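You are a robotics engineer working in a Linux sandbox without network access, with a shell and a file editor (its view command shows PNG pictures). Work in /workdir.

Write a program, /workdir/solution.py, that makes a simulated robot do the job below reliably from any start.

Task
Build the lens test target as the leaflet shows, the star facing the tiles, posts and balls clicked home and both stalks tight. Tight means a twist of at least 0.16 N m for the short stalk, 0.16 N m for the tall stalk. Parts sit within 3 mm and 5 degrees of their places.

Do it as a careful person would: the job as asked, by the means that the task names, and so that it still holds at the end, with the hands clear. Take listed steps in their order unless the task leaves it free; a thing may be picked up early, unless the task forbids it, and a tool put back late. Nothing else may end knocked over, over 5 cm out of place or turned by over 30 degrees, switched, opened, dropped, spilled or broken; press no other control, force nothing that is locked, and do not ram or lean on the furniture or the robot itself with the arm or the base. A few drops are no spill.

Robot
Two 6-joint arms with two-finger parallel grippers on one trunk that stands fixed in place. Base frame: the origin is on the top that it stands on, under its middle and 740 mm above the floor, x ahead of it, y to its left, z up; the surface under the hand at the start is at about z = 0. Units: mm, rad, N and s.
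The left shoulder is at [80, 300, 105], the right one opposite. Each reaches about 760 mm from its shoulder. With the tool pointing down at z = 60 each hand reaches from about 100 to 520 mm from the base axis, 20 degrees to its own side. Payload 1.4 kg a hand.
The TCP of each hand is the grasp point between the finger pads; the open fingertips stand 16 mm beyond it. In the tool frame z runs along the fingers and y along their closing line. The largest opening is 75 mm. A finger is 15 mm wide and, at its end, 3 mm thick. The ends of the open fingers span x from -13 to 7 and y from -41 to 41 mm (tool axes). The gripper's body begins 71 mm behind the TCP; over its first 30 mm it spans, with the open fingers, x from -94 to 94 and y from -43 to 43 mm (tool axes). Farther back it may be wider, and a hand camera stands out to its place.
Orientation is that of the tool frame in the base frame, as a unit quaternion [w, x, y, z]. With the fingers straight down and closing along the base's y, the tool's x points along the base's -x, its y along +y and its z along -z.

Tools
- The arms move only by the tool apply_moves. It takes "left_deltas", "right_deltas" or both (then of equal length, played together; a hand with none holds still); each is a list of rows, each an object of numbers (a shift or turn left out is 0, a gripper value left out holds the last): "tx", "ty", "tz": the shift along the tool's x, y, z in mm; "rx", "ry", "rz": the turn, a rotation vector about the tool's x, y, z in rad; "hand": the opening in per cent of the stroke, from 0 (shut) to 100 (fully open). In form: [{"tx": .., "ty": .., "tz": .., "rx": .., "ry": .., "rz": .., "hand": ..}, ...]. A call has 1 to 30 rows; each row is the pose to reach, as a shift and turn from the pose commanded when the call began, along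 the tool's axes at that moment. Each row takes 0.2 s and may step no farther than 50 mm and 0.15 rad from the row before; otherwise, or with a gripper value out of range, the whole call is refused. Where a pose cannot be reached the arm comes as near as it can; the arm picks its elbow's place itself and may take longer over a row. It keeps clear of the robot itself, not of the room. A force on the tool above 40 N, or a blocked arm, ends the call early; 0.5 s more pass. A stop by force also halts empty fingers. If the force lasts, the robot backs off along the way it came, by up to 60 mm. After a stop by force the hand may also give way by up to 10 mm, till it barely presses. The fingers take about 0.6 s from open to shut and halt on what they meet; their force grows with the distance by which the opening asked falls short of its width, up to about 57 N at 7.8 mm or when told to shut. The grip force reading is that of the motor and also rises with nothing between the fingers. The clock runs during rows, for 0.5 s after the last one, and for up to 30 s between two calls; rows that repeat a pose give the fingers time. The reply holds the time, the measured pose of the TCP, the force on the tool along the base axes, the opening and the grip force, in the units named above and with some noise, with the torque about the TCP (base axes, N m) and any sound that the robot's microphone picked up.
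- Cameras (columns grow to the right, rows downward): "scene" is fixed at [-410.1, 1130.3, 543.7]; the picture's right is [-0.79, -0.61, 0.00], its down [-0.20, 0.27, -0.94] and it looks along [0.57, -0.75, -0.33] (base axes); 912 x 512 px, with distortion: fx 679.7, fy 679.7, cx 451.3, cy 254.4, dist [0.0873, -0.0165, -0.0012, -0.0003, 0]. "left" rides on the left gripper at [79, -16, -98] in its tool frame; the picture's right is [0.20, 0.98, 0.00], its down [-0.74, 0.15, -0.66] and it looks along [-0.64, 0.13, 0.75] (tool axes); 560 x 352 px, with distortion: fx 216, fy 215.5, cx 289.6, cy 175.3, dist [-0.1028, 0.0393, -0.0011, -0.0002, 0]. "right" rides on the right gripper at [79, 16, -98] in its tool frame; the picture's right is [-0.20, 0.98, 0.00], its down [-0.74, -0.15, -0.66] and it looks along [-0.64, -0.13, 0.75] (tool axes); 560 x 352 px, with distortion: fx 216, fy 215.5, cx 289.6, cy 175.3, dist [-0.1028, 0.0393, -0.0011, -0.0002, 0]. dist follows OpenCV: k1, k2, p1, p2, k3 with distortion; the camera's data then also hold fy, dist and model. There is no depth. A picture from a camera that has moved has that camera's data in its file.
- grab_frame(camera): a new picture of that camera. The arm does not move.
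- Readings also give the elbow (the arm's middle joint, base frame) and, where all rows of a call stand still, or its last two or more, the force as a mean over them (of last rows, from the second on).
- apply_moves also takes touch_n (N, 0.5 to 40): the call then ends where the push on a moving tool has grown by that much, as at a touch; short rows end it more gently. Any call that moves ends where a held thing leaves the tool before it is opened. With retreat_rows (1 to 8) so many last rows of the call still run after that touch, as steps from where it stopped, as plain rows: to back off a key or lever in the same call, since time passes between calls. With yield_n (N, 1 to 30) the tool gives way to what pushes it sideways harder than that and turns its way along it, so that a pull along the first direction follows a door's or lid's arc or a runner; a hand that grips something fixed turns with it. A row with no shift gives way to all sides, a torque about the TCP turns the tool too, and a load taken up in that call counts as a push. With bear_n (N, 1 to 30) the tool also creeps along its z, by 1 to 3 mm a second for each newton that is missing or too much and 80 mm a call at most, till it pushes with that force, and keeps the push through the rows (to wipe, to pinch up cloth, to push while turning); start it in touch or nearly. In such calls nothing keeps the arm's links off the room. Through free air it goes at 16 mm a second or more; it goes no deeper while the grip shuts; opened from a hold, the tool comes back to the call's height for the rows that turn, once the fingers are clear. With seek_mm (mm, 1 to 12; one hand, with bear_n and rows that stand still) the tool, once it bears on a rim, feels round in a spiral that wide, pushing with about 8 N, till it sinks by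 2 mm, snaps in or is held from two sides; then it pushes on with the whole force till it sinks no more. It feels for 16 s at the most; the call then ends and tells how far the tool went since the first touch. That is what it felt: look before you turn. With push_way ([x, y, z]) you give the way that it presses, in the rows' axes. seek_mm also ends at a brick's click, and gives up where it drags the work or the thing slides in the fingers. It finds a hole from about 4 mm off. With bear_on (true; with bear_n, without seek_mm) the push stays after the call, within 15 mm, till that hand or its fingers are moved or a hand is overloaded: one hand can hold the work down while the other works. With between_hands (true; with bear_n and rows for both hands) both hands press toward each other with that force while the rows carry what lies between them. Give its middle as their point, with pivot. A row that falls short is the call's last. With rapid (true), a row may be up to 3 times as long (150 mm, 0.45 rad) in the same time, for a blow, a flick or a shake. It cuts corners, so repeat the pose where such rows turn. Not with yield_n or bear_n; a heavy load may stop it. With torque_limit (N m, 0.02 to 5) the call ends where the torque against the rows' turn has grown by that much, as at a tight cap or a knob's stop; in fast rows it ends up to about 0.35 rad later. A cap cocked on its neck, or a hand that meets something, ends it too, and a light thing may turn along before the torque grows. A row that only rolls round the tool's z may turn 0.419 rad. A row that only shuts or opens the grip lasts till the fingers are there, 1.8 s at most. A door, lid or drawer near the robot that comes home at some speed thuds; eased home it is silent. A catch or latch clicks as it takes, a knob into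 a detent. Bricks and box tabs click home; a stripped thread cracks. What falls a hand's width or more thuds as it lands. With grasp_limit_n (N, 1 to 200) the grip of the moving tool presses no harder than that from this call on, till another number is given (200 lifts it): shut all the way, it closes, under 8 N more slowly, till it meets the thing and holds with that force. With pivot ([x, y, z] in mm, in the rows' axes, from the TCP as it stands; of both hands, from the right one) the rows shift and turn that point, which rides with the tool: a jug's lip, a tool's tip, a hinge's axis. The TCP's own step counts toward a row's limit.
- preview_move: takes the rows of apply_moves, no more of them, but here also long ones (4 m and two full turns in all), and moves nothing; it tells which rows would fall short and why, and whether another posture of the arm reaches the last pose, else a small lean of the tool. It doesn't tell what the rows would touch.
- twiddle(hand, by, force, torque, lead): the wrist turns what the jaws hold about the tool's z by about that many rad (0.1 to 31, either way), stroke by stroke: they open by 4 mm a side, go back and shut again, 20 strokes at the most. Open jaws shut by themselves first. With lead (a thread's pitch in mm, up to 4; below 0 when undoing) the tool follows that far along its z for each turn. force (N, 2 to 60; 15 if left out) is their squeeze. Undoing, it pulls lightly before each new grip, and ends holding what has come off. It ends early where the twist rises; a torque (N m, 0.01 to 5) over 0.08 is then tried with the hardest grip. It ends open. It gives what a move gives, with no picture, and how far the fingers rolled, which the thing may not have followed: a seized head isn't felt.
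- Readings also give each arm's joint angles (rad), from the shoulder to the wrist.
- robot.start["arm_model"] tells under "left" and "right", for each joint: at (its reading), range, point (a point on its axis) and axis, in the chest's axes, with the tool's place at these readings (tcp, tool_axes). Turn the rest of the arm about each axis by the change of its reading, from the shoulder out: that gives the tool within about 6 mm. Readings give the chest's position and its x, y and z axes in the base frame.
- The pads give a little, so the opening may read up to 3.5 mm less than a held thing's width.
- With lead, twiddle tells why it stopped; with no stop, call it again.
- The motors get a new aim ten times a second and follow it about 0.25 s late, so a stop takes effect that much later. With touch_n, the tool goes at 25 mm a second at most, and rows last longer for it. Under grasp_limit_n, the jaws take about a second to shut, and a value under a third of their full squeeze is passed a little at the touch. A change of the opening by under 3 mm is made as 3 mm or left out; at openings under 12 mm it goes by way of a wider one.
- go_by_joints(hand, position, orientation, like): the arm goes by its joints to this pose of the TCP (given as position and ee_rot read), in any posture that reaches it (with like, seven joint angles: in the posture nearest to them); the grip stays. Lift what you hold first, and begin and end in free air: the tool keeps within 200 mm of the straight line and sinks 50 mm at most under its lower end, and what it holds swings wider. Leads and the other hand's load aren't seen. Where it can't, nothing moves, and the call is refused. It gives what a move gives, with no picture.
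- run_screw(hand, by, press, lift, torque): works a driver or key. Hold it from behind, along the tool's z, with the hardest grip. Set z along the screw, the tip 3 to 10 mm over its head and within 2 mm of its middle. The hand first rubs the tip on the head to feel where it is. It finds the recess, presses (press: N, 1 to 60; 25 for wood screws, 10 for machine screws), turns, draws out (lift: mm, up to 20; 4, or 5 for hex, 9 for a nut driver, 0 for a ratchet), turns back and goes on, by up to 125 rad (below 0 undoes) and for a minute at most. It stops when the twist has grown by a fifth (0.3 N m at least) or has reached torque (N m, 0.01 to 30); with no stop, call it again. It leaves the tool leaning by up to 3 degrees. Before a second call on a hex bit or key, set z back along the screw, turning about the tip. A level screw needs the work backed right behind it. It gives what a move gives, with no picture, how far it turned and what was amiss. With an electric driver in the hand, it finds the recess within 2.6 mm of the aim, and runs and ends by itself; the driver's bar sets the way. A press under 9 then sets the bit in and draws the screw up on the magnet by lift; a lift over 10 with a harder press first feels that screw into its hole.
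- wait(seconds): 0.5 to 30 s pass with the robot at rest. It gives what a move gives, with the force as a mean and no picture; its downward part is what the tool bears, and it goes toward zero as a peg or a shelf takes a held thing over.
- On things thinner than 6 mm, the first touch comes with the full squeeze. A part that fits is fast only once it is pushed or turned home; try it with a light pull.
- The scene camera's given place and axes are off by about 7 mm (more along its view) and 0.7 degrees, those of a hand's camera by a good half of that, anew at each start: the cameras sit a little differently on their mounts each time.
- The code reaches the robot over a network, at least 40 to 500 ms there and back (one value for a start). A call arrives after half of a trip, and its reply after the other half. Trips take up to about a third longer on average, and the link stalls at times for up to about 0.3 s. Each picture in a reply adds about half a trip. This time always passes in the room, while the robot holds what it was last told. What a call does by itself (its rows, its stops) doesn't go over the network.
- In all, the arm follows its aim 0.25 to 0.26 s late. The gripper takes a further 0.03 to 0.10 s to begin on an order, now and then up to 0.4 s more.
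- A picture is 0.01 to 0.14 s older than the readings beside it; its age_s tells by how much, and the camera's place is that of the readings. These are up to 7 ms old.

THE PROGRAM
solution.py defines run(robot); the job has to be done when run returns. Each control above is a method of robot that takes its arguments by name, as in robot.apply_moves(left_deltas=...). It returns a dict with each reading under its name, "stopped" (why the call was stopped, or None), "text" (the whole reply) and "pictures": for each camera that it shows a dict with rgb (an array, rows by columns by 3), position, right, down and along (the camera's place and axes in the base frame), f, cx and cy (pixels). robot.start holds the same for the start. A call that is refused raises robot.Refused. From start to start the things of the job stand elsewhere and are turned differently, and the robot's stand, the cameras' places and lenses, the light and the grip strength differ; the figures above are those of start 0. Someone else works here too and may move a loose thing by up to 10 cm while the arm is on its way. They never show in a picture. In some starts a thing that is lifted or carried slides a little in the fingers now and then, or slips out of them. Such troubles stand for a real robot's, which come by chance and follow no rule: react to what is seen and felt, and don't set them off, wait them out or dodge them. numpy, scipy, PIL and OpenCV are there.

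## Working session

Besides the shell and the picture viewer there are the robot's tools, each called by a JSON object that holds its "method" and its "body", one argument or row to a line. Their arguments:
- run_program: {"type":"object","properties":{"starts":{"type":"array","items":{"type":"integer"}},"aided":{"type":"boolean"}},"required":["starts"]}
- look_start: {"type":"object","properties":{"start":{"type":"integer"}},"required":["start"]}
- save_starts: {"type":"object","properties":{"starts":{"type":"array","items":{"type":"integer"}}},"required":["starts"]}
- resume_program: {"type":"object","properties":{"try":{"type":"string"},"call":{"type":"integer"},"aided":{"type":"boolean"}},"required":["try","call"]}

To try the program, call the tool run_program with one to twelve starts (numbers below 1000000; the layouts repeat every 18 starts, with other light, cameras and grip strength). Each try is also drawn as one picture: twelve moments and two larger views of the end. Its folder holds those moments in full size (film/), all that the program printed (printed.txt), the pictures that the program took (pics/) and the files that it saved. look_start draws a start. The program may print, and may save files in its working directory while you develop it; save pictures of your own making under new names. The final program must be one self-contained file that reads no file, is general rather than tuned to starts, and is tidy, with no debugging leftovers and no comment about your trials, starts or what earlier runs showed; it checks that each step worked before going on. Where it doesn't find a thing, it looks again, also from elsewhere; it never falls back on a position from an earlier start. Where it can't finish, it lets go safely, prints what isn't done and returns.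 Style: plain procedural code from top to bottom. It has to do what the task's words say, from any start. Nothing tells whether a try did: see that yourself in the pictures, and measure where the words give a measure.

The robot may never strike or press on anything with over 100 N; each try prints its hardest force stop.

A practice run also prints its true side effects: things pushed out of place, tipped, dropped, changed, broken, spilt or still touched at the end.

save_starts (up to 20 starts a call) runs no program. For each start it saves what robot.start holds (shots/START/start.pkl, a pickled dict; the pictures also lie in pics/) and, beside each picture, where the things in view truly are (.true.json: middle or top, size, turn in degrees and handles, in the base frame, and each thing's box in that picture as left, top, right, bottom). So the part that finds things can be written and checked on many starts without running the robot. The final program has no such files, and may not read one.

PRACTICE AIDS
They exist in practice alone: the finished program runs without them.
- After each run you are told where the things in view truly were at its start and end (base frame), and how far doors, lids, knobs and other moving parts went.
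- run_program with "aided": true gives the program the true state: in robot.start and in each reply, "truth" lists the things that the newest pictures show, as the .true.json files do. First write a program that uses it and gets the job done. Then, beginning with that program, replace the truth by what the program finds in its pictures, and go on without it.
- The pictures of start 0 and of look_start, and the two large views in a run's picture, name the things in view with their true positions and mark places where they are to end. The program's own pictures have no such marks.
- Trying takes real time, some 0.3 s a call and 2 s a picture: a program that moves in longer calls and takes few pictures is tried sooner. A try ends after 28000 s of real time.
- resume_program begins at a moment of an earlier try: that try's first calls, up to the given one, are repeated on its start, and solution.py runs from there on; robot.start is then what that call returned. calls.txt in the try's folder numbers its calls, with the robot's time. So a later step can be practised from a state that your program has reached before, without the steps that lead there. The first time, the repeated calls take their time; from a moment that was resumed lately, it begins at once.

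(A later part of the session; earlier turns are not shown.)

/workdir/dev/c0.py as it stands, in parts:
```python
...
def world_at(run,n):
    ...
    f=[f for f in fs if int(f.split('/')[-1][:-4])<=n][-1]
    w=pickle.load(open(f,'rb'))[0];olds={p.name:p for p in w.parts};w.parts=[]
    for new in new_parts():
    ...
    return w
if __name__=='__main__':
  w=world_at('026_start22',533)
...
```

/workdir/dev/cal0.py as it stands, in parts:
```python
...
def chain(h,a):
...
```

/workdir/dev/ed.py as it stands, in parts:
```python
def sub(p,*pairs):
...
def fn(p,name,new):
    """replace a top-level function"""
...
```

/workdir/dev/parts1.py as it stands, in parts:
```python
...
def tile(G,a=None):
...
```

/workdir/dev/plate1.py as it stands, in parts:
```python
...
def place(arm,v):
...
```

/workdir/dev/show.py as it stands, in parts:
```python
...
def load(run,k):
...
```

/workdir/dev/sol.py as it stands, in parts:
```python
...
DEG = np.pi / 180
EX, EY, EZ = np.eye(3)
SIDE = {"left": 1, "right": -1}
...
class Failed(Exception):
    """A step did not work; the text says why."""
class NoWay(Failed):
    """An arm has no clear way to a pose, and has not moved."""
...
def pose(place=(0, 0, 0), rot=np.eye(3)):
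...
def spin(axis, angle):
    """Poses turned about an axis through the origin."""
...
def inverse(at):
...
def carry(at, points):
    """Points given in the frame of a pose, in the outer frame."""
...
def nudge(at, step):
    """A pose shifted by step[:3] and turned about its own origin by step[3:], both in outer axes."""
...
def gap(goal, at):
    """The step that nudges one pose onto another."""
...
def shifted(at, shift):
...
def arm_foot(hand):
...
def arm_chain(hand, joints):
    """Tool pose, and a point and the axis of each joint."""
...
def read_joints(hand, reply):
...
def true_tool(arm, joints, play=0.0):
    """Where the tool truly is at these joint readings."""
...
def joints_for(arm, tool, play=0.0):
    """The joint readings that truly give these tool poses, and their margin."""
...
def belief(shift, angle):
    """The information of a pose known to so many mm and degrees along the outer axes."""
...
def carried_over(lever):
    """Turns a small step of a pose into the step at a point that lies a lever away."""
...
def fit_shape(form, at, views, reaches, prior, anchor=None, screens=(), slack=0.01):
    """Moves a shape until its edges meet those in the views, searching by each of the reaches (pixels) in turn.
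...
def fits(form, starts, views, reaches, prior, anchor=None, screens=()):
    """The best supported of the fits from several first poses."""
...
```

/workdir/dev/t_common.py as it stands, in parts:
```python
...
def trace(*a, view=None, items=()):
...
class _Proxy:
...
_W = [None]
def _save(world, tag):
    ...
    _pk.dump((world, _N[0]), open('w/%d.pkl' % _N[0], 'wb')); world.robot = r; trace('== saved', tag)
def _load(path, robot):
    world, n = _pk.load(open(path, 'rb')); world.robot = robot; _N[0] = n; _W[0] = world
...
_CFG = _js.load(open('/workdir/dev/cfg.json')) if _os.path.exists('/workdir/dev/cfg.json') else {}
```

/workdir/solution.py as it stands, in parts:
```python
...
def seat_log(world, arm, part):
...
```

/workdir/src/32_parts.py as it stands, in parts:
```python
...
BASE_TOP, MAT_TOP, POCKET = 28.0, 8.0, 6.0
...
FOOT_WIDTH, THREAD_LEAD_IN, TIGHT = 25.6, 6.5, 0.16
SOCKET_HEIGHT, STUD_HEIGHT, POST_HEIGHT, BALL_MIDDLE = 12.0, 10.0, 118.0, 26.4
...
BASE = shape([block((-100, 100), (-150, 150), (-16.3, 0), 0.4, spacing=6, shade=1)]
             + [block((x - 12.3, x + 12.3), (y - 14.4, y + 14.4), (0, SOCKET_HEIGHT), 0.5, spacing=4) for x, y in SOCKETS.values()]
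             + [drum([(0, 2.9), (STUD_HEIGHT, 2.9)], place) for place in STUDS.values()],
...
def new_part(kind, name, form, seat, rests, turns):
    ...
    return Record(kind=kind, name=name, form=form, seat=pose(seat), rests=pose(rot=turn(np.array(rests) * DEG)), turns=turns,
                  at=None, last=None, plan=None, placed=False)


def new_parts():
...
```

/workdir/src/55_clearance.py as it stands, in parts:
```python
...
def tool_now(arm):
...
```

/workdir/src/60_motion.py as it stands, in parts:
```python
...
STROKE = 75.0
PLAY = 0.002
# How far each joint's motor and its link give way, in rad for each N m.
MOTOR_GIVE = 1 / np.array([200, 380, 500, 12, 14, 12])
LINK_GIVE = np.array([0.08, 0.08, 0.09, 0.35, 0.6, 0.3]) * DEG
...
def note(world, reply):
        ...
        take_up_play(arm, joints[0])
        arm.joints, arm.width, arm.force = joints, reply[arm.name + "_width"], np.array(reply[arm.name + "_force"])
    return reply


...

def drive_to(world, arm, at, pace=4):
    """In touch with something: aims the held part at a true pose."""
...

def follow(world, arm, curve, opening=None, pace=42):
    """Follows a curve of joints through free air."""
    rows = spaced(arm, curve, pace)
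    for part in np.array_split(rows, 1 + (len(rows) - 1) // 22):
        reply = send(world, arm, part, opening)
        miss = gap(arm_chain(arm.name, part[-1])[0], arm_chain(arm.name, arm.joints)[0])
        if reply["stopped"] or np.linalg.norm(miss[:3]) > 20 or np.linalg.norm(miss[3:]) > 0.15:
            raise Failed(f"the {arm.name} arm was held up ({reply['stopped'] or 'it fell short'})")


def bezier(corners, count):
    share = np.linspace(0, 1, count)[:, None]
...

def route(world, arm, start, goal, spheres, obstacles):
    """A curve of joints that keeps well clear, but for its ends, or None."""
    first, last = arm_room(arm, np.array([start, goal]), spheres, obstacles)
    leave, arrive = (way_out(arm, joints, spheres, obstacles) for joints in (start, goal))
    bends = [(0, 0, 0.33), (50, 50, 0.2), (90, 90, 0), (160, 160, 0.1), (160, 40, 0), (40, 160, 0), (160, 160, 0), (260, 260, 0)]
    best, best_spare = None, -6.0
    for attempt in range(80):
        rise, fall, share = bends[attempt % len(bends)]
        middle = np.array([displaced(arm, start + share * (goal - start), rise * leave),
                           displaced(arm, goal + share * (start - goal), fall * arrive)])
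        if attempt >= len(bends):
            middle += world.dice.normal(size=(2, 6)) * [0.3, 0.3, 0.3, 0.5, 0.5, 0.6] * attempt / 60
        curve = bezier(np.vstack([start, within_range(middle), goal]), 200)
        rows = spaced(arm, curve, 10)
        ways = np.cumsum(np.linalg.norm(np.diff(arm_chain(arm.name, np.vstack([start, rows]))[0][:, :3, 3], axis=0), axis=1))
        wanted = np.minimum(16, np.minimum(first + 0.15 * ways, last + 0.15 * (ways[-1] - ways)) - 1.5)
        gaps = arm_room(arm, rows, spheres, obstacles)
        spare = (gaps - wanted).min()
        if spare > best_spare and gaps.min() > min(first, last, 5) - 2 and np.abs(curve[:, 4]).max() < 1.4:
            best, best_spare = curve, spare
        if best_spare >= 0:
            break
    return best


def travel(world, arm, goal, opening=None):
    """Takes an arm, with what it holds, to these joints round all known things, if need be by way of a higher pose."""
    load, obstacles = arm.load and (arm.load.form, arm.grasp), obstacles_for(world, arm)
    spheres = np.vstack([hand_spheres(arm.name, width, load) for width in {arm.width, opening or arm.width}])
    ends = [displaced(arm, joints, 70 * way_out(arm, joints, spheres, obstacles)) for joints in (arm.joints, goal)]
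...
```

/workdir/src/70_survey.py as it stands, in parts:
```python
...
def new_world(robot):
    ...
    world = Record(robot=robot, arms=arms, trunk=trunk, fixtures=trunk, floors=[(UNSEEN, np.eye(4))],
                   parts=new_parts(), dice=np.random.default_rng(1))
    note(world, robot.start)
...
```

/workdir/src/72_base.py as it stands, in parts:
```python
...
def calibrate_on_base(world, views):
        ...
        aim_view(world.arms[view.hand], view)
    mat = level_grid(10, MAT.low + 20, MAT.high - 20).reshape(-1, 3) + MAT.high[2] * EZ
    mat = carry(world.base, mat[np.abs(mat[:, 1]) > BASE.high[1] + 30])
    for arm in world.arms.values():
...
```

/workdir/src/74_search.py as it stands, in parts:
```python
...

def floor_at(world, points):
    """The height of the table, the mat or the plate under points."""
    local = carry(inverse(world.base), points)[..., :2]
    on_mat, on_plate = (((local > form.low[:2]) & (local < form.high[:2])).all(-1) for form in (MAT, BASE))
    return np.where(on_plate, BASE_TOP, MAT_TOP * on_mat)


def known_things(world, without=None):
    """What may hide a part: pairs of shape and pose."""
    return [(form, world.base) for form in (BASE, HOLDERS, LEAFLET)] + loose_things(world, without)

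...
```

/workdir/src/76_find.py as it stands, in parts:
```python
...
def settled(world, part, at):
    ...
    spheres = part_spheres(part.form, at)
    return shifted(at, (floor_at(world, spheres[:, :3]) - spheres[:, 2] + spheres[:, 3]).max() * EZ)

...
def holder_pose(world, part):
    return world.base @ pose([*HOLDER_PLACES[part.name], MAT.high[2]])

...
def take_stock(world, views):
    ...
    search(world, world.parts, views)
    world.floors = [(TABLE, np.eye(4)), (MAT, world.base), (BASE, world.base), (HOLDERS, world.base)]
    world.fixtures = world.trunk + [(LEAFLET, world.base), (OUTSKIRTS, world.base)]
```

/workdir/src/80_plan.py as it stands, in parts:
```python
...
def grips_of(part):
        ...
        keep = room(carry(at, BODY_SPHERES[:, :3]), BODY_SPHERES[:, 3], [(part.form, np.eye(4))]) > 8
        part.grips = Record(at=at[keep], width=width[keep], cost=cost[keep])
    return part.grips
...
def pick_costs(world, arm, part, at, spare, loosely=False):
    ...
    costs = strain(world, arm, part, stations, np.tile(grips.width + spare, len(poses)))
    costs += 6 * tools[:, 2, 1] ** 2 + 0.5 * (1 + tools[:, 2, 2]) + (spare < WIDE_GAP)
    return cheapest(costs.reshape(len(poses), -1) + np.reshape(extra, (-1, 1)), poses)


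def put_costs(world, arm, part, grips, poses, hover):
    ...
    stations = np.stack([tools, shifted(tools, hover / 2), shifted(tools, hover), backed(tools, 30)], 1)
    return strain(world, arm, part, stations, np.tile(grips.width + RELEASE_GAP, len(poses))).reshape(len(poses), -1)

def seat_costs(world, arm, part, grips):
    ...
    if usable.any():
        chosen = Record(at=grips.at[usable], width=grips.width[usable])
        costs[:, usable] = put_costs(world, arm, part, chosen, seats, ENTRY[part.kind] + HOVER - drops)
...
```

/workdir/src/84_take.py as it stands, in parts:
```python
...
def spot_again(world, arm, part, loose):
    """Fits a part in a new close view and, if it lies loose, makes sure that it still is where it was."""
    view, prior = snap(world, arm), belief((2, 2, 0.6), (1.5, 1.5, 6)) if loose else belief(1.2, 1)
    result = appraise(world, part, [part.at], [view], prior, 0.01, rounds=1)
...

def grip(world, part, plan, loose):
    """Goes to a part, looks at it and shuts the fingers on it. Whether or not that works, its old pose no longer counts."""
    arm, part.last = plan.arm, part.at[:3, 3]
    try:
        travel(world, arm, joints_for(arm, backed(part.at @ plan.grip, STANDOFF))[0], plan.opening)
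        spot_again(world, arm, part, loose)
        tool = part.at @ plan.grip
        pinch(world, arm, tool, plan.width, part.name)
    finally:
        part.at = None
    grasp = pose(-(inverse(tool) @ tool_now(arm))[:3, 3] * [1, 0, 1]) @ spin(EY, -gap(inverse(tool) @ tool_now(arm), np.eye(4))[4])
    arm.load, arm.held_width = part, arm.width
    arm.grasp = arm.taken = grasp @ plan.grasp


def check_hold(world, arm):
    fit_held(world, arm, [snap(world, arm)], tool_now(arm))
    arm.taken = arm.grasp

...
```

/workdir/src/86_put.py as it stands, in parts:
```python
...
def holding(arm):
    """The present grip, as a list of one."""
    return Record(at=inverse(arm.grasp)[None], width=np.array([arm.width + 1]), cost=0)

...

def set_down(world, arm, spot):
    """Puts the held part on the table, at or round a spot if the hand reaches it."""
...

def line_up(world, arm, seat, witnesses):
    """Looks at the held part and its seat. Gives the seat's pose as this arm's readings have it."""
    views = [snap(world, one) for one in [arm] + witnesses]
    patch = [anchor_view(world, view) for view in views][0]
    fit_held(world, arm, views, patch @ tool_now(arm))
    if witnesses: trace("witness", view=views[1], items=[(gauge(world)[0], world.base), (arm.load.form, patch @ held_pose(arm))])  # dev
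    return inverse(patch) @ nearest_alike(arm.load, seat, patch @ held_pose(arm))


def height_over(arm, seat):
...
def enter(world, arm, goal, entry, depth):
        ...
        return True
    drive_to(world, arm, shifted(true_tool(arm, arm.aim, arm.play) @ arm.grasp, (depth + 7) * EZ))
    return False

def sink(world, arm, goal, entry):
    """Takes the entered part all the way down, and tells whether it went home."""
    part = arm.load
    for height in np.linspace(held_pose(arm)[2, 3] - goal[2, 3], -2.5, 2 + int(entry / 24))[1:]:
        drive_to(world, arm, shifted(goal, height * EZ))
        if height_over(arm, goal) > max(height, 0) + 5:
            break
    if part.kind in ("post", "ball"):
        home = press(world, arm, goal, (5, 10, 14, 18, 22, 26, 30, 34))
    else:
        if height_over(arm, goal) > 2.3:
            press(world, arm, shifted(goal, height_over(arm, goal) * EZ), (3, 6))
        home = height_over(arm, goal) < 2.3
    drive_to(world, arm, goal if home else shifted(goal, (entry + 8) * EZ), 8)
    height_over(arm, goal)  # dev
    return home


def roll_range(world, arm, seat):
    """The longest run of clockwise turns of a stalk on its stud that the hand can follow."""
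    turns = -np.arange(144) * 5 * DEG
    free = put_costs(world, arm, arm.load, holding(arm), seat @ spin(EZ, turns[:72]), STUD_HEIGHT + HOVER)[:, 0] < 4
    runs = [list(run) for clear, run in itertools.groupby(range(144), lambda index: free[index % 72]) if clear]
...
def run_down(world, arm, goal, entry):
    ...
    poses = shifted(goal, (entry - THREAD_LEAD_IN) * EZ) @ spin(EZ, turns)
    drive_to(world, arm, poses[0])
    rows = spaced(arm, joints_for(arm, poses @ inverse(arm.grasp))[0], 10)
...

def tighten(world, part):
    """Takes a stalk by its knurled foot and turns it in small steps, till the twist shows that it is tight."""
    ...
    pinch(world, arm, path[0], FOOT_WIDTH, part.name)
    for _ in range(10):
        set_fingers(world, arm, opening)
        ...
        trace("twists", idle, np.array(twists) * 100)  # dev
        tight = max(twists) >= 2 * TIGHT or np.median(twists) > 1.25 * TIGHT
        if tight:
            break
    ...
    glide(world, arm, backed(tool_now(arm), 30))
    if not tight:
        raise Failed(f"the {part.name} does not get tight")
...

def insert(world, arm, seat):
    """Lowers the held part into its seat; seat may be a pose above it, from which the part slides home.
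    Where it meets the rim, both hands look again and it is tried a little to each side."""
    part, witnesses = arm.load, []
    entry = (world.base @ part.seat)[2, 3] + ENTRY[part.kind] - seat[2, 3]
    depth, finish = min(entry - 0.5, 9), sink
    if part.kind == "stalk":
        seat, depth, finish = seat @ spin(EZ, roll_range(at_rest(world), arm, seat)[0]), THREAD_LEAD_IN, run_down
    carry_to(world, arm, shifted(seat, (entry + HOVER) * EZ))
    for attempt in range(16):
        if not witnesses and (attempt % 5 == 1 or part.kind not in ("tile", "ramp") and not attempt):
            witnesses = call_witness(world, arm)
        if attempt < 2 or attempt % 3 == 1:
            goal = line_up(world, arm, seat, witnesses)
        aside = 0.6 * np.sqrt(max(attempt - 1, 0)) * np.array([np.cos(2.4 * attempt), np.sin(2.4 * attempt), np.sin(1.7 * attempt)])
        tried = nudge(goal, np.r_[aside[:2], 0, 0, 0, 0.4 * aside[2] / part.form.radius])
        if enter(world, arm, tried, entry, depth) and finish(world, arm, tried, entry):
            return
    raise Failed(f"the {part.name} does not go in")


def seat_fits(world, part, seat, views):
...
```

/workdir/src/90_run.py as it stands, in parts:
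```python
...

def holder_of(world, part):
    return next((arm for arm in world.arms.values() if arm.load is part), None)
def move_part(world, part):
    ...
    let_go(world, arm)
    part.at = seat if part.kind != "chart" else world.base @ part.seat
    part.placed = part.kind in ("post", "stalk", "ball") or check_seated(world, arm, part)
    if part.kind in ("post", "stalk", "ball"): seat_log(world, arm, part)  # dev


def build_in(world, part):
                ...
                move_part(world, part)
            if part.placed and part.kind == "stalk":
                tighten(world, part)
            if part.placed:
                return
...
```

```bash
cd /workdir/dev; export OMP_NUM_THREADS=1; python3 - <<'E'
from ed import *
# --- mat and base apart
sub('32_parts.py',('at=None, last=None, plan=None, placed=False)','at=None, last=None, plan=None, shunned=[], placed=False, fast=False)'))
sub('72_base.py',('''    mat = level_grid(10, MAT.low''','''    world.mat = world.base
    mat = level_grid(10, MAT.low'''),('mat = carry(world.base, mat[','mat = carry(world.mat, mat['))
fn('74_search.py','floor_at','''
def floor_at(world, points):
    """The height of the table, the mat or the plate under points."""
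    def over(form, at):
        local = carry(inverse(at), points)[..., :2]
        return ((local > form.low[:2]) & (local < form.high[:2])).all(-1)

    return np.where(over(BASE, world.base), BASE_TOP, MAT_TOP * over(MAT, world.mat))
''')
sub('74_search.py',('return [(form, world.base) for form in (BASE, HOLDERS, LEAFLET)] + loose','return [(BASE, world.base), (HOLDERS, world.mat), (LEAFLET, world.mat)] + loose'))
sub('76_find.py',('return world.base @ pose([*HOLDER','return world.mat @ pose([*HOLDER'),
('''    world.floors = [(TABLE, np.eye(4)), (MAT, world.base), (BASE, world.base), (HOLDERS, world.base)]
    world.fixtures = world.trunk + [(LEAFLET, world.base), (OUTSKIRTS, world.base)]''',
'''    world.floors = [(TABLE, np.eye(4)), (MAT, world.mat), (HOLDERS, world.mat), (BASE, world.base)]
    world.fixtures = world.trunk + [(LEAFLET, world.mat), (OUTSKIRTS, world.mat)]'''))
sub('70_survey.py',('parts=new_parts(), dice','parts=new_parts(), snaps=0, dice'))

# --- motion
sub('60_motion.py',('''reply[arm.name + "_force"])
    return reply''','''reply[arm.name + "_force"])
    world.snaps += "snap" in reply.get("text", "")
    return reply'''))
fn('60_motion.py','settle','''
def settle(world, arm, goal, within):
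    """Corrects the soft arm until the tool lies so near to a true pose, or till something is in its way."""
    for _ in range(5):
        miss = gap(goal, tool_now(arm))
        trace("  settle", miss[:3], miss[3:] / DEG)  # dev
        if np.linalg.norm(miss * [1, 1, 0.5, 40, 40, 40]) < within or np.linalg.norm(arm.force) > 13:
            return
        glide(world, arm, nudge(tool_now(arm), 0.65 * miss))
''')
fn('60_motion.py','drive_to','''
def drive_to(world, arm, tool, pace=4):
    """In touch with something: aims the tool at a true pose."""
    joints = joints_for(arm, tool, arm.play)[0]
    step = gap(*arm_chain(arm.name, np.array([joints, arm.aim]))[0])
    return drive(world, arm, joints, min(30, int(max(np.linalg.norm(step[:3]) / pace, np.linalg.norm(step[3:]) / 0.05)) + 1))
''')
fn('60_motion.py','press','''
def press(world, arm, tool, point, forces):
    """Presses straight down on a point from a tool pose with each of the forces, till something snaps.
    The soft joints are aimed beyond that pose by as much as they give way, so that the tool keeps it."""
    home, snaps = joints_for(arm, tool, arm.play)[0], world.snaps
    held, points, axes = arm_chain(arm.name, home)
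    torques, trim = (np.cross(point - points, -EZ) * axes).sum(1) / 1000, np.zeros(6)
    for force in forces:
        wanted = home + force * torques * LINK_GIVE
        aim = wanted + force * torques * MOTOR_GIVE + trim
        if np.linalg.norm(gap(arm_chain(arm.name, aim)[0], held)[:3]) > LONGEST_LEAD:
            break
        reply = drive(world, arm, aim, 4)
        trim[3:] += (wanted - arm.joints)[3:]
        trace("  press", force, arm.force, "joints off", (arm.joints - wanted) * 1000, "trim", trim[3:] * 1000, "lead", np.linalg.norm(gap(arm_chain(arm.name, aim)[0], held)[:3]))  # dev
        if world.snaps > snaps or reply["stopped"] or np.linalg.norm(arm.force) > 34:
            break
''')
sub('60_motion.py',('PLAY = 0.002\n','PLAY = 0.002\nLONGEST_LEAD = 75.0\n'))
fn('60_motion.py','follow','''
def follow(world, arm, curve, opening=None, pace=42):
    """Follows a curve of joints through free air."""
    marks = spaced(arm, curve, pace)
    for piece in np.array_split(marks, 1 + (len(marks) - 1) // 22):
        rows = spaced(arm, np.vstack([arm.joints, piece]), pace)
        reply = send(world, arm, rows, opening)
        miss = gap(arm_chain(arm.name, rows[-1])[0], arm_chain(arm.name, arm.joints)[0])
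        if reply["stopped"] or np.linalg.norm(miss[:3]) > 20 or np.linalg.norm(miss[3:]) > 0.15:
            raise Failed(f"the {arm.name} arm was held up ({reply['stopped'] or 'it fell short'})")
''')
fn('60_motion.py','route','''
def route(world, arm, start, goal, spheres, obstacles):
    """A curve of joints that keeps well clear, but for its ends, or None.
    The best of some arches is bent further at random for as long as it comes too near to something."""
    first, last = arm_room(arm, np.array([start, goal]), spheres, obstacles)
    leave, arrive = (way_out(arm, joints, spheres, obstacles) for joints in (start, goal))
    arches = [(0, 0, 0.33), (50, 50, 0.2), (90, 90, 0), (160, 160, 0.1), (160, 40, 0), (40, 160, 0), (160, 160, 0), (260, 260, 0)]
    best = Record(cost=np.inf)
    for attempt in range(100):
        if attempt < len(arches):
            rise, fall, share = arches[attempt]
            middle = np.array([displaced(arm, start + share * (goal - start), rise * leave),
                               displaced(arm, goal + share * (start - goal), fall * arrive)])
        else:
            middle = within_range(best.middle + world.dice.normal(size=(2, 6)) * [1, 1, 1, 1.6, 1.6, 2] * world.dice.uniform(0.02, 0.3))
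        curve = bezier(np.vstack([start, middle, goal]), 200)
        rows = spaced(arm, curve, 10)
        ways = np.cumsum(np.linalg.norm(np.diff(arm_chain(arm.name, np.vstack([start, rows]))[0][:, :3, 3], axis=0), axis=1))
        wanted = np.minimum(16, np.minimum(first + 0.15 * ways, last + 0.15 * (ways[-1] - ways)) - 1.5)
        gaps = arm_room(arm, rows, spheres, obstacles)
        lacks = np.maximum(wanted - gaps, 0)
        clear = lacks.max() < 6 and gaps.min() > min(first, last, 5) - 2 and np.abs(curve[:, 4]).max() < 1.4
        cost = (lacks ** 2).sum() + 100 * (not clear) + ways[-1] / 100
        if cost < best.cost:
            best = Record(cost=cost, middle=middle, curve=curve if clear else None)
        if clear and not lacks.any():
            return curve
    return best.curve
''')
fn('60_motion.py','travel','''
def get_clear(world, arm, spheres, obstacles):
    """Draws the empty hand out from among things, till these spheres on its tool have room."""
    way = way_out(arm, arm.joints, hand_spheres(arm.name, arm.width), obstacles)
    rows = displaced(arm, arm.joints, way * np.arange(0, 121, 10)[:, None])
    count = arm_room(arm, rows, spheres, obstacles, 8).argmax()
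    if count:
        trace("get clear", count)  # dev
        follow(world, arm, np.vstack([arm.joints, rows[1:count + 1]]))


def travel(world, arm, goal, opening=None):
    """Takes an arm, with what it holds, to these joints round all known things, if need be by way of a higher pose."""
    obstacles = obstacles_for(world, arm)
    spheres = hand_spheres(arm.name, opening or arm.width, arm.load and (arm.load.form, arm.grasp))
    if opening is not None:
        get_clear(world, arm, spheres, obstacles)
    ends = [displaced(arm, joints, 70 * way_out(arm, joints, spheres, obstacles)) for joints in (arm.joints, goal)]
    for stops in ([], ends, [mirrored(arm.name, RAISED)]):
        curves = []
        for start, end in itertools.pairwise([arm.joints, *stops, goal]):
            curves.append(route(world, arm, start, end, spheres, obstacles))
            if curves[-1] is None:
                break
        else:
            trace("travel", arm.name, len(stops)) if stops else None  # dev
            for curve in curves:
                follow(world, arm, curve, opening, 34 if arm.load else 42)
            return
    raise NoWay(f"there is no clear way for the {arm.name} arm")
''')

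# --- planning
fn('80_plan.py','strain','''
def strain(world, arm, part, stations, openings, ease=0.0):
    """The cost of visiting each row of tool poses at its opening; inf where that is impossible.
    With ease, so many mm less room are asked for."""
    joints, margin = joints_for(arm, stations)
    margin = margin.min(1)
    cost = np.where(margin > 0.04 - 0.015 * ease, 3 * np.clip(1 - margin / 0.25, 0, 1) ** 2, np.inf)
    others = obstacles_for(world, arm, part)[len(world.floors):]

    def batches():
        for opening in np.unique(openings):
            rows = np.flatnonzero(np.isfinite(cost) & (openings == opening))
            for first in range(0, len(rows), 100):
                yield rows[first:first + 100], hand_spheres(arm.name, opening)

    for rows, spheres in batches():
        low = room(carry(stations[rows, 0], spheres[:, :3]), spheres[:, 3] + 7 * (spheres[:, 3] > 10), world.floors, 4)
        cost[rows] += np.where(low > 0.3 - ease, 0.8 * (1 - low / 4) ** 2, np.inf)
    for rows, spheres in batches():
        side = arm_room(arm, joints[rows], spheres, others, 12).min(1)
        cost[rows] += np.where(side > 1 - ease / 2, 4 * (1 - side / 12) ** 3, np.inf)
    return cost
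''')
sub('80_plan.py',('cost=cost[keep])','cost=cost[keep], ease=0.0)'),
('''(spare < WIDE_GAP)
''','''(spare < WIDE_GAP)
    for hand, tool in part.shunned:
        costs += 4 * (hand == arm.name) * np.exp(-((gap(tools, tool) / [40, 40, 40, 0.4, 0.4, 0.4]) ** 2).sum(1))
'''),
('np.tile(grips.width + RELEASE_GAP, len(poses)))','np.tile(grips.width + RELEASE_GAP, len(poses)), grips.ease)'),
('width=grips.width[usable])','width=grips.width[usable], ease=grips.ease)'))

# --- anchoring
fn('82_hold.py','anchor_view','''
def fit_gauge(world, view):
    """Fits the base in a view: near where the arm's readings put it and, failing that, as if it had been pushed aside."""
    form, screens = gauge(world)
    screens += [(arm.load.form, held_pose(arm)) for arm in world.arms.values() if arm.load]
    middle = world.base @ pose(form.centre)
    lever = carried_over(middle[:3, 3] - view.at[:3, 3])
    doubt = lever @ np.linalg.inv(belief(2, 0.5)) @ lever.T
    result = fit_shape(form, world.base, [view], (6, 4, 3, 2, 2), np.linalg.inv(doubt), None, screens)
    for enough, spread, count in ((0.65, doubt, 10), (0.5, doubt + np.diag([8, 8, 0, 0, 0, 2.5 * DEG]) ** 2, 30)):
        if result.support < enough and (result.count > 150 or spread is doubt):
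            starts = nudge(middle, world.dice.multivariate_normal(np.zeros(6), 1.5 * spread, count)) @ pose(-form.centre)
            again = fits(form, [result.at, *starts], [view], (6, 4, 3, 2, 2), np.linalg.inv(spread), world.base, screens)
            result = again if spread is doubt or again.support > 0.55 else result
    trace("base", result.support, result.count, gap(result.at, world.base) / [1, 1, 1, DEG, DEG, DEG], view=view, items=[(form, result.at)])  # dev
    return result


def anchor(world, views):
    """Corrects the views' poses by where they show the base, and gives the first one's correction.
    The arms' calibration learns from them; if the base has slid, it and its parts get new poses."""
    results = [fit_gauge(world, view) for view in views]
    good = [(view, result) for view, result in zip(views, results) if result.support > 0.55 and result.count > 120]
    slide = np.median([gap(result.at, world.base) for _, result in good] or [np.zeros(6)], 0) * [1, 1, 0, 0, 0, 1]
    if np.linalg.norm(slide * [1, 1, 0, 0, 0, 150]) > 4.5:
        trace("BASE MOVED", slide / [1, 1, 1, DEG, DEG, DEG])  # dev
        change = nudge(world.base, slide) @ inverse(world.base)
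        world.base = change @ world.base
        world.floors[-1] = (BASE, world.base)
        for part in world.parts:
            part.at = change @ part.at if part.placed else part.at
    for view, result in good:
        sightings = world.arms[view.hand].sightings
        if all(np.abs(old.joints - view.joints).max() > 0.15 for old in sightings):
            sightings.append(Record(joints=view.joints, play=view.play, base=world.base, seen=inverse(view.at) @ result.at,
                                    noise=np.linalg.inv(result.info + belief(15, 3))))
    patches = [world.base @ inverse(result.at) if result.support > 0.3 else np.eye(4) for result in results]
    for view, patch in zip(views, patches):
        view.at, view.screens[0] = patch @ view.at, (view.screens[0][0], patch @ view.screens[0][1])
    return patches[0] if views else np.eye(4)
''')

# --- taking
sub('84_take.py',('belief((2, 2, 0.6), (1.5, 1.5, 6))','belief((2, 2, 0.6), (1, 1, 6))'))
fn('84_take.py','grip','''
def grip(world, part, plan, loose):
    """Goes to a part, looks at it and shuts the fingers on it. Whether or not that works, its old pose no longer counts.
    A grip that fails is shunned from then on."""
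    arm, tool, part.last = plan.arm, part.at @ plan.grip, part.at[:3, 3]
    part.shunned.append((arm.name, tool))
    try:
        travel(world, arm, joints_for(arm, backed(tool, STANDOFF))[0], plan.opening)
        spot_again(world, arm, part, loose)
        tool = part.at @ plan.grip
        pinch(world, arm, tool, plan.width, part.name)
    finally:
        part.at = None
    part.shunned.pop()
    grasp = pose(-(inverse(tool) @ tool_now(arm))[:3, 3] * [1, 0, 1]) @ spin(EY, -gap(inverse(tool) @ tool_now(arm), np.eye(4))[4])
    arm.load, arm.held_width = part, arm.width
    arm.grasp = arm.taken = grasp @ plan.grasp
''')

# --- putting
sub('86_put.py',('np.array([arm.width + 1]), cost=0)','np.array([arm.width + 1]), cost=0, ease=2.5)'))
fn('86_put.py','set_down','''
def aim_held(world, arm, at, pace=4):
    """In touch with something: aims the held part at a true pose."""
    drive_to(world, arm, at @ inverse(arm.grasp), pace)


def set_down(world, arm, planned):
    """Puts the held part on the table: at the planned spot, if there is one and the hand reaches it, else at a free one."""
    part, best = arm.load, (np.inf, None)
    spots = (spot for rest in part.rests for spot in itertools.islice(free_spots(world, part, rest), 60))
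    for spot in itertools.chain([] if planned is None else [planned], spots):
        poses = turned_alike(part, spot) if part.form.round_z else spot[None]
        costs = put_costs(world, arm, part, holding(arm), poses, HOVER)[:, 0]
        best = min(best, (costs.min(), poses[costs.argmin()]), key=lambda pair: pair[0])
        if best[0] < (100 if spot is planned else 2.5):
            break
    cost, spot = best
    if not np.isfinite(cost):
        raise Failed(f"there is no place to put the {part.name} down")
    carry_to(world, arm, shifted(spot, HOVER * EZ))
    check_hold(world, arm)
    for height in (4, -2):
        creep(world, arm, shifted(spot, height * EZ))
    aim_held(world, arm, shifted(spot, max(height_over(arm, spot), 0) * EZ))
    part.at = settled(world, part, let_go(world, arm))
''')
fn('86_put.py','line_up','''
def line_up(world, arm, seat, witnesses):
    """Looks at the held part and its seat (a pose on the base). Gives the seat's pose as this arm's readings have it."""
    views = [snap(world, one) for one in [arm] + witnesses]
    patch = anchor(world, views)
    fit_held(world, arm, views, patch @ tool_now(arm))
    if witnesses: trace("witness", view=views[1], items=[(gauge(world)[0], world.base), (arm.load.form, patch @ held_pose(arm))])  # dev
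    return inverse(patch) @ nearest_alike(arm.load, world.base @ seat, patch @ held_pose(arm))
''')
sub('86_put.py',('drive_to(world, arm, shifted(true_tool(arm, arm.aim, arm.play) @ arm.grasp, (depth + 7) * EZ))','drive_to(world, arm, shifted(true_tool(arm, arm.aim, arm.play), (depth + 7) * EZ))'),
('    drive_to(world, arm, poses[0])','    aim_held(world, arm, poses[0])'))
fn('86_put.py','sink','''
def sink(world, arm, goal, entry):
    """Takes the entered part all the way down, and tells whether it got there. Posts and balls are pressed to make them click."""
    part, snaps = arm.load, world.snaps
    for height in np.linspace(held_pose(arm)[2, 3] - goal[2, 3], -2.5, 2 + int(entry / 24))[1:]:
        aim_held(world, arm, shifted(goal, height * EZ))
        if height_over(arm, goal) > max(height, 0) + 5:
            break
    if part.kind in ("post", "ball"):
        press(world, arm, goal @ inverse(arm.grasp), goal[:3, 3], (5, 10, 14, 18, 22) if part.kind == "post" else (5, 10))
        aim_held(world, arm, goal, 8)
        part.fast = world.snaps > snaps
        home = part.fast or height_over(arm, goal) < 4
    else:
        stuck = shifted(goal, height_over(arm, goal) * EZ)
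        if height_over(arm, goal) > 2.3:
            press(world, arm, stuck @ inverse(arm.grasp), stuck[:3, 3], (3, 6))
        home = height_over(arm, goal) < 2.3
    aim_held(world, arm, goal if home else shifted(goal, (entry + 8) * EZ), 8)
    height_over(arm, goal)  # dev
    return home
''')
s=open('/workdir/src/86_put.py').read()
i=s.index('def tighten(');j=s.index('def insert(');tight=s[i:j];s=s[:i]+s[j:]
i=s.index('def insert(')
s=s[:i]+'''def insert(world, arm, seat):
    """Lowers the held part into its seat; seat may be a pose above it, from which the part slides home.
    Where it meets the rim, both hands look again and it is tried a little to each side."""
    part, witnesses = arm.load, []
    entry = (world.base @ part.seat)[2, 3] + ENTRY[part.kind] - seat[2, 3]
    depth, finish = min(entry - 0.5, 9), sink
    if part.kind == "stalk":
        seat, depth, finish = seat @ spin(EZ, roll_range(at_rest(world), arm, seat)[0]), THREAD_LEAD_IN, run_down
    carry_to(world, arm, shifted(seat, (entry + HOVER) * EZ))
    seat = inverse(world.base) @ seat
    for attempt in range(16):
        if not witnesses and (attempt % 5 == 1 or part.kind != "tile" and not attempt):
            witnesses = call_witness(world, arm)
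        if attempt < 2 or attempt % 3 == 1:
            goal = line_up(world, arm, seat, witnesses)
        aside = 0.6 * np.sqrt(max(attempt - 1, 0)) * np.array([np.cos(2.4 * attempt), np.sin(2.4 * attempt), np.sin(1.7 * attempt)])
        tried = nudge(goal, np.r_[aside[:2], 0, 0, 0, 0.4 * aside[2] / part.form.radius])
        if enter(world, arm, tried, entry, depth) and finish(world, arm, tried, entry):
            return
    raise Failed(f"the {part.name} does not go in")
'''
open('/workdir/src/86_put.py','w').write(s)
open('/workdir/src/88_finish.py','w').write('''# ---------------------------------------------------------------- checking a part and making it fast

def sits_home(world, part, views):
    """Whether the views show the part in its place; None if they show too little of that place."""
    seat, screens = nearest_alike(part, world.base @ part.seat, part.at), known_things(world, part)
    home = fit_shape(part.form, seat, views, (3, 2, 2), belief(0.6, 0.8), None, screens, 0.5)
    if home.count < 25:
        return None
    entry = min(ENTRY[part.kind], 13)
    starts = [home.at] + [nudge(seat, (x, y, entry, 0, 0, 0)) for x, y in ((0, 0), (3, 3), (3, -3), (-3, 3), (-3, -3))]
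    free = fits(part.form, starts, views, (6, 4, 3, 2), belief(4, 7), None, screens)
    miss = gap(free.at @ pose(part.form.centre), nearest_alike(part, seat, free.at) @ pose(part.form.centre))
    trace("seated", part.name, home.support, home.count, "free", free.support, miss / [1, 1, 1, DEG, DEG, DEG], view=views[0], items=[(part.form, free.at), (part.form, home.at)])  # dev
    near = np.linalg.norm(miss[:3]) < 3 and np.linalg.norm(miss[3:]) < 5 * DEG
    return bool(home.support > 0.48 and (near or home.support > 0.75 * free.support))


def check_seated(world, part, views):
    """Makes sure from these anchored views, or in doubt from new ones all round, that a part sits in its place.
    Else it counts as lying loose somewhere near."""
    for _ in range(2):
        if views and sits_home(world, part, views):
            return
        views = look_round(world, part.at[:3, 3])
        anchor(world, views)
    if sits_home(world, part, views) is False:
        part.placed, part.at, part.last = False, None, part.at[:3, 3]
        raise Failed(f"the {part.name} does not sit in its place")


def approach(world, part, paths, stations, opening):
    """Brings the better hand up to the best of several paths of tool poses, given in the frame of a part on the base.
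    Gives that arm, and that path as the arm's readings have it."""
    arms = list(world.arms.values())
    costs = np.array([strain(at_rest(world), arm, part, part.at @ stations, np.full(len(paths), opening)) for arm in arms])
    costs += 3 * (1 + paths[:, 0, 2, 2]) + world.dice.uniform(0, 0.2, costs.shape)
    which, best = np.unravel_index(costs.argmin(), costs.shape)
    trace("approach", arms[which].name, costs.min(), paths[best, 0, :3, 2])  # dev
    if not np.isfinite(costs.min()):
        raise Failed(f"no hand gets at the {part.name}")
    park(world, arms[1 - which])
    travel(world, arms[which], joints_for(arms[which], backed(part.at @ paths[best, 0], STANDOFF))[0], opening)
    patch = anchor(world, [snap(world, arms[which])])
    return arms[which], inverse(patch) @ part.at @ paths[best]


def push_home(world, part):
    """Presses a post or a ball from above with the fingertips, one on each side of its top, till it clicks."""
    top = (POST_HEIGHT if part.kind == "post" else BALL_MIDDLE + 18) * EZ
    grips = np.array([grip[0] for grip in pinches((0,), 0, [(*top, 14.6, 0)], range(-30, 31, 10))])
    paths = (turned_alike(part, np.eye(4))[:, None] @ grips).reshape(-1, 1, 4, 4)
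    arm, (tool,) = approach(world, part, paths, np.concatenate([paths, backed(paths, STANDOFF)], 1), 12)
    snaps = world.snaps
    glide(world, arm, shifted(tool, 6 * EZ))
    settle(world, arm, shifted(tool, 6 * EZ), 1.4)
    glide(world, arm, tool, 3)
    press(world, arm, tool, carry(tool, (-1, 0, 14.6)), range(4, 37, 4))
    drive_to(world, arm, shifted(tool, 25 * EZ), 12)
    part.fast = world.snaps > snaps
    if not part.fast:
        check_seated(world, part, [])
        raise Failed(f"the {part.name} does not click home")


def tighten(world, part):
    """Takes a stalk by its knurled foot and turns it in small steps, till the twist shows that it is tight."""
    grips = np.array([grip[0] for grip in pinches((0,), FOOT_WIDTH, [(0, 0, 9, 9, 0)], range(-40, 41, 10))])
    grips = grips[room(carry(grips, BODY_SPHERES[:, :3]), BODY_SPHERES[:, 3], [(part.form, np.eye(4))]) > 8]
    steps, opening = spin(EZ, -np.arange(16) * 3 * DEG), FOOT_WIDTH + 12
    paths = (turned_alike(part, np.eye(4))[:, None, None] @ steps @ grips[:, None]).reshape(-1, len(steps), 4, 4)
    stations = np.concatenate([paths[:, ::5], backed(paths[:, ::5], 18), backed(paths[:, ::15], STANDOFF)], 1)
    arm, path = approach(world, part, paths, stations, opening)
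    rows = joints_for(arm, path)[0]
    pinch(world, arm, path[0], FOOT_WIDTH, part.name)
'''+tight[tight.index('    for _ in range(10):'):].replace('tight = max','part.fast = max').replace('if tight:','if part.fast:').replace('if not tight:','if not part.fast:').rstrip()+'\n')
sub('90_run.py',('''    part.at = seat if part.kind != "chart" else world.base @ part.seat
    part.placed = part.kind in ("post", "stalk", "ball") or check_seated(world, arm, part)
    if part.kind in ("post", "stalk", "ball"): seat_log(world, arm, part)  # dev
''','''    part.placed, part.at = True, nearest_alike(part, world.base @ part.seat, seat)
    if not part.fast:
        views = [snap(world, one) for one in world.arms.values() if one is arm or not is_parked(one)]
        anchor(world, views)
        check_seated(world, part, views)
'''),('''            if part.placed and part.kind == "stalk":
                tighten(world, part)
''','''            if part.placed and not part.fast and part.kind in FASTENINGS:
                FASTENINGS[part.kind](world, part)
'''),('def holder_of','FASTENINGS = {"post": push_home, "ball": push_home, "stalk": tighten}\n\n\ndef holder_of'))
fn('70_survey.py','park','''
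def is_parked(arm):
    return np.abs(arm.joints - mirrored(arm.name, PARKED)).max() < 0.1


def park(world, arm):
    if not is_parked(arm):
        travel(world, arm, mirrored(arm.name, PARKED))
''')
fn('90_run.py','run','''
def inspect(world):
    """Looks at the finished target from all round, and tells whether the parts that only rest in it are still there."""
    views = look_round(world, carry(world.base, 30 * EZ))
    anchor(world, views)
    for part in world.parts:
        if not part.fast:
            with contextlib.suppress(Failed):
                check_seated(world, part, views)
    return all(part.placed for part in world.parts)


def run(robot):
    world = new_world(robot)
    try:
        survey(world)
        for _ in range(2):
            for part in world.parts:
                build_in(world, part)
            if inspect(world):
                break
    except (Failed, robot.Refused) as trouble:
        print(f"Stopped: {trouble}.")
    stand_clear(world)
    missing = [part.name for part in world.parts if not part.placed or part.kind in FASTENINGS and not part.fast]
    print("Not done: " + ", ".join(missing) + "." if missing else "The lens test target is built.")
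''')
E
cat > t_full.py <<'E'
import traceback as _tb
_run,_survey,_new_world,_build_in=run,survey,new_world,build_in
def run(robot):
    global survey,new_world,build_in
    robot=_Proxy(robot)
    def new_world(robot):
        _W[0]=_load(_CFG['resume'],robot) if _CFG.get('resume') else _new_world(robot)
        return _W[0]
    if _CFG.get('resume'): survey=lambda world: None
    def build_in(world,part):
        k=world.parts.index(part)
        if k>_CFG.get('upto',99): raise Failed('enough')
        if k in _CFG.get('parts',range(18)) and not (part.placed and (part.fast or part.kind not in FASTENINGS)): _build_in(world,part)
    try: _run(robot)
    except Exception:
        trace(_tb.format_exc().replace('\n','\n%d '%_N[0]));print('CRASH',_tb.format_exc()[-200:])
    _save(_W[0],'end')
E
python3 - <<'E'
s=open('/workdir/dev/t_common.py').read()
i=s.index('def _load');j=s.index('_CFG =')
s=s[:i]+'''def _renew(world):
    olds = {p.name: p for p in world.parts}; world.parts = []
    for new in new_parts():
        old = olds[new.name]; keep = {k: getattr(old, k) for k in ('at', 'placed', 'last', 'plan', 'fast', 'shunned') if hasattr(old, k)}
        keep.setdefault('fast', old.placed and old.kind in FASTENINGS)
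        old.__dict__.pop('grips', None); old.__dict__.update(vars(new), **keep); world.parts.append(old); grips_of(old)
    world.mat = getattr(world, 'mat', world.base); world.snaps = getattr(world, 'snaps', 0)
    world.trunk = [(POLE, np.eye(4))] + [(PEDESTAL, pose(arm_foot(hand))) for hand in SIDE]
    world.floors = [(TABLE, np.eye(4)), (MAT, world.mat), (HOLDERS, world.mat), (BASE, world.base)]
    world.fixtures = world.trunk + [(LEAFLET, world.mat), (OUTSKIRTS, world.mat)]
    return world
def _load(path, robot):
    world, n = _pk.load(open(path, 'rb')); world.robot = robot; _N[0] = n; _renew(world)
    for arm in world.arms.values(): arm.joints = read_joints(arm.name, robot.start) if 'left_position' in robot.start else arm.joints
    return world
'''+s[j:]
open('/workdir/dev/t_common.py','w').write(s)
s=open('/workdir/dev/c0.py').read()
i=s.index('    w=pickle.load(open(f');j=s.index("if __name__")
s=s[:i]+'    return _renew(pickle.load(open(f,"rb"))[0])\n_t=open("/workdir/dev/t_common.py").read();exec(_t[_t.index("def _renew"):_t.index("def _load")])\n'
open('/workdir/dev/c0.py','w').write(s)
E
python3 build.py; python3 c2.py 2>&1 | grep "True\|False\|Error"; cat p0.py; grep -n "def det" -A14 d2.py
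```

```text
True
True
from d2 import *
def pit(g): return round(np.arccos(-g[2,2].clip(-1,1))/DEG)
def prep(n):
    w,V=det(n)
    for old,new in zip(w.parts,new_parts()):
        at=old.at;old.__dict__.update(vars(new));old.at=at
    for a in w.arms.values(): a.joints=mirrored(a.name,PARKED)
    for p in w.parts:
        if p.name in HOLDER_PLACES: p.at=pose(np.r_[p.at[:2,3],MAT_TOP],w.base[:3,:3])
        elif p.at is not None: p.at=settled(w,p,p.at)
    return w
if __name__=='__main__':
  for n in map(int,sys.argv[1:]):
    w=prep(n);out=[];t=time.time()
    for p in w.parts:
        if p.at is None: continue
        try:
            t1=time.time();pl=plan_for(w,p);t1=time.time()-t1
            (pl.cost>2 or pl.spot is not None) and out.append('%s:%s%.1f/%d%s%s'%(p.name[:2]+p.kind[:1],pl.arm.name[0].upper(),pl.cost,pit(inverse(pl.grasp)),'*' if pl.spot is not None else '>%d'%pit(p.grips.at[pl.second]) if pl.meeting is not None else '','(%ds)'%t1 if t1>6 else ''))
        except Failed as e: out.append(p.name+' FAIL')
        p.at=w.base@p.seat
    print(n,'%ds'%(time.time()-t),w.base[:2,3].round(),' '.join(out),flush=True)
2:def det(n): return pickle.load(open(f'/tmp/det{n}.pkl','rb'))
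3-if __name__=='__main__':
4-    ims=[]
5-    for n in range(18):
6-        w,V=det(n)
7-        for nm in sys.argv[1:]:
8-            ims.append(crop(w,V,[p for p in w.parts if p.name==nm][0]))
9-    sheet(ims,9,scale=1.3)
```

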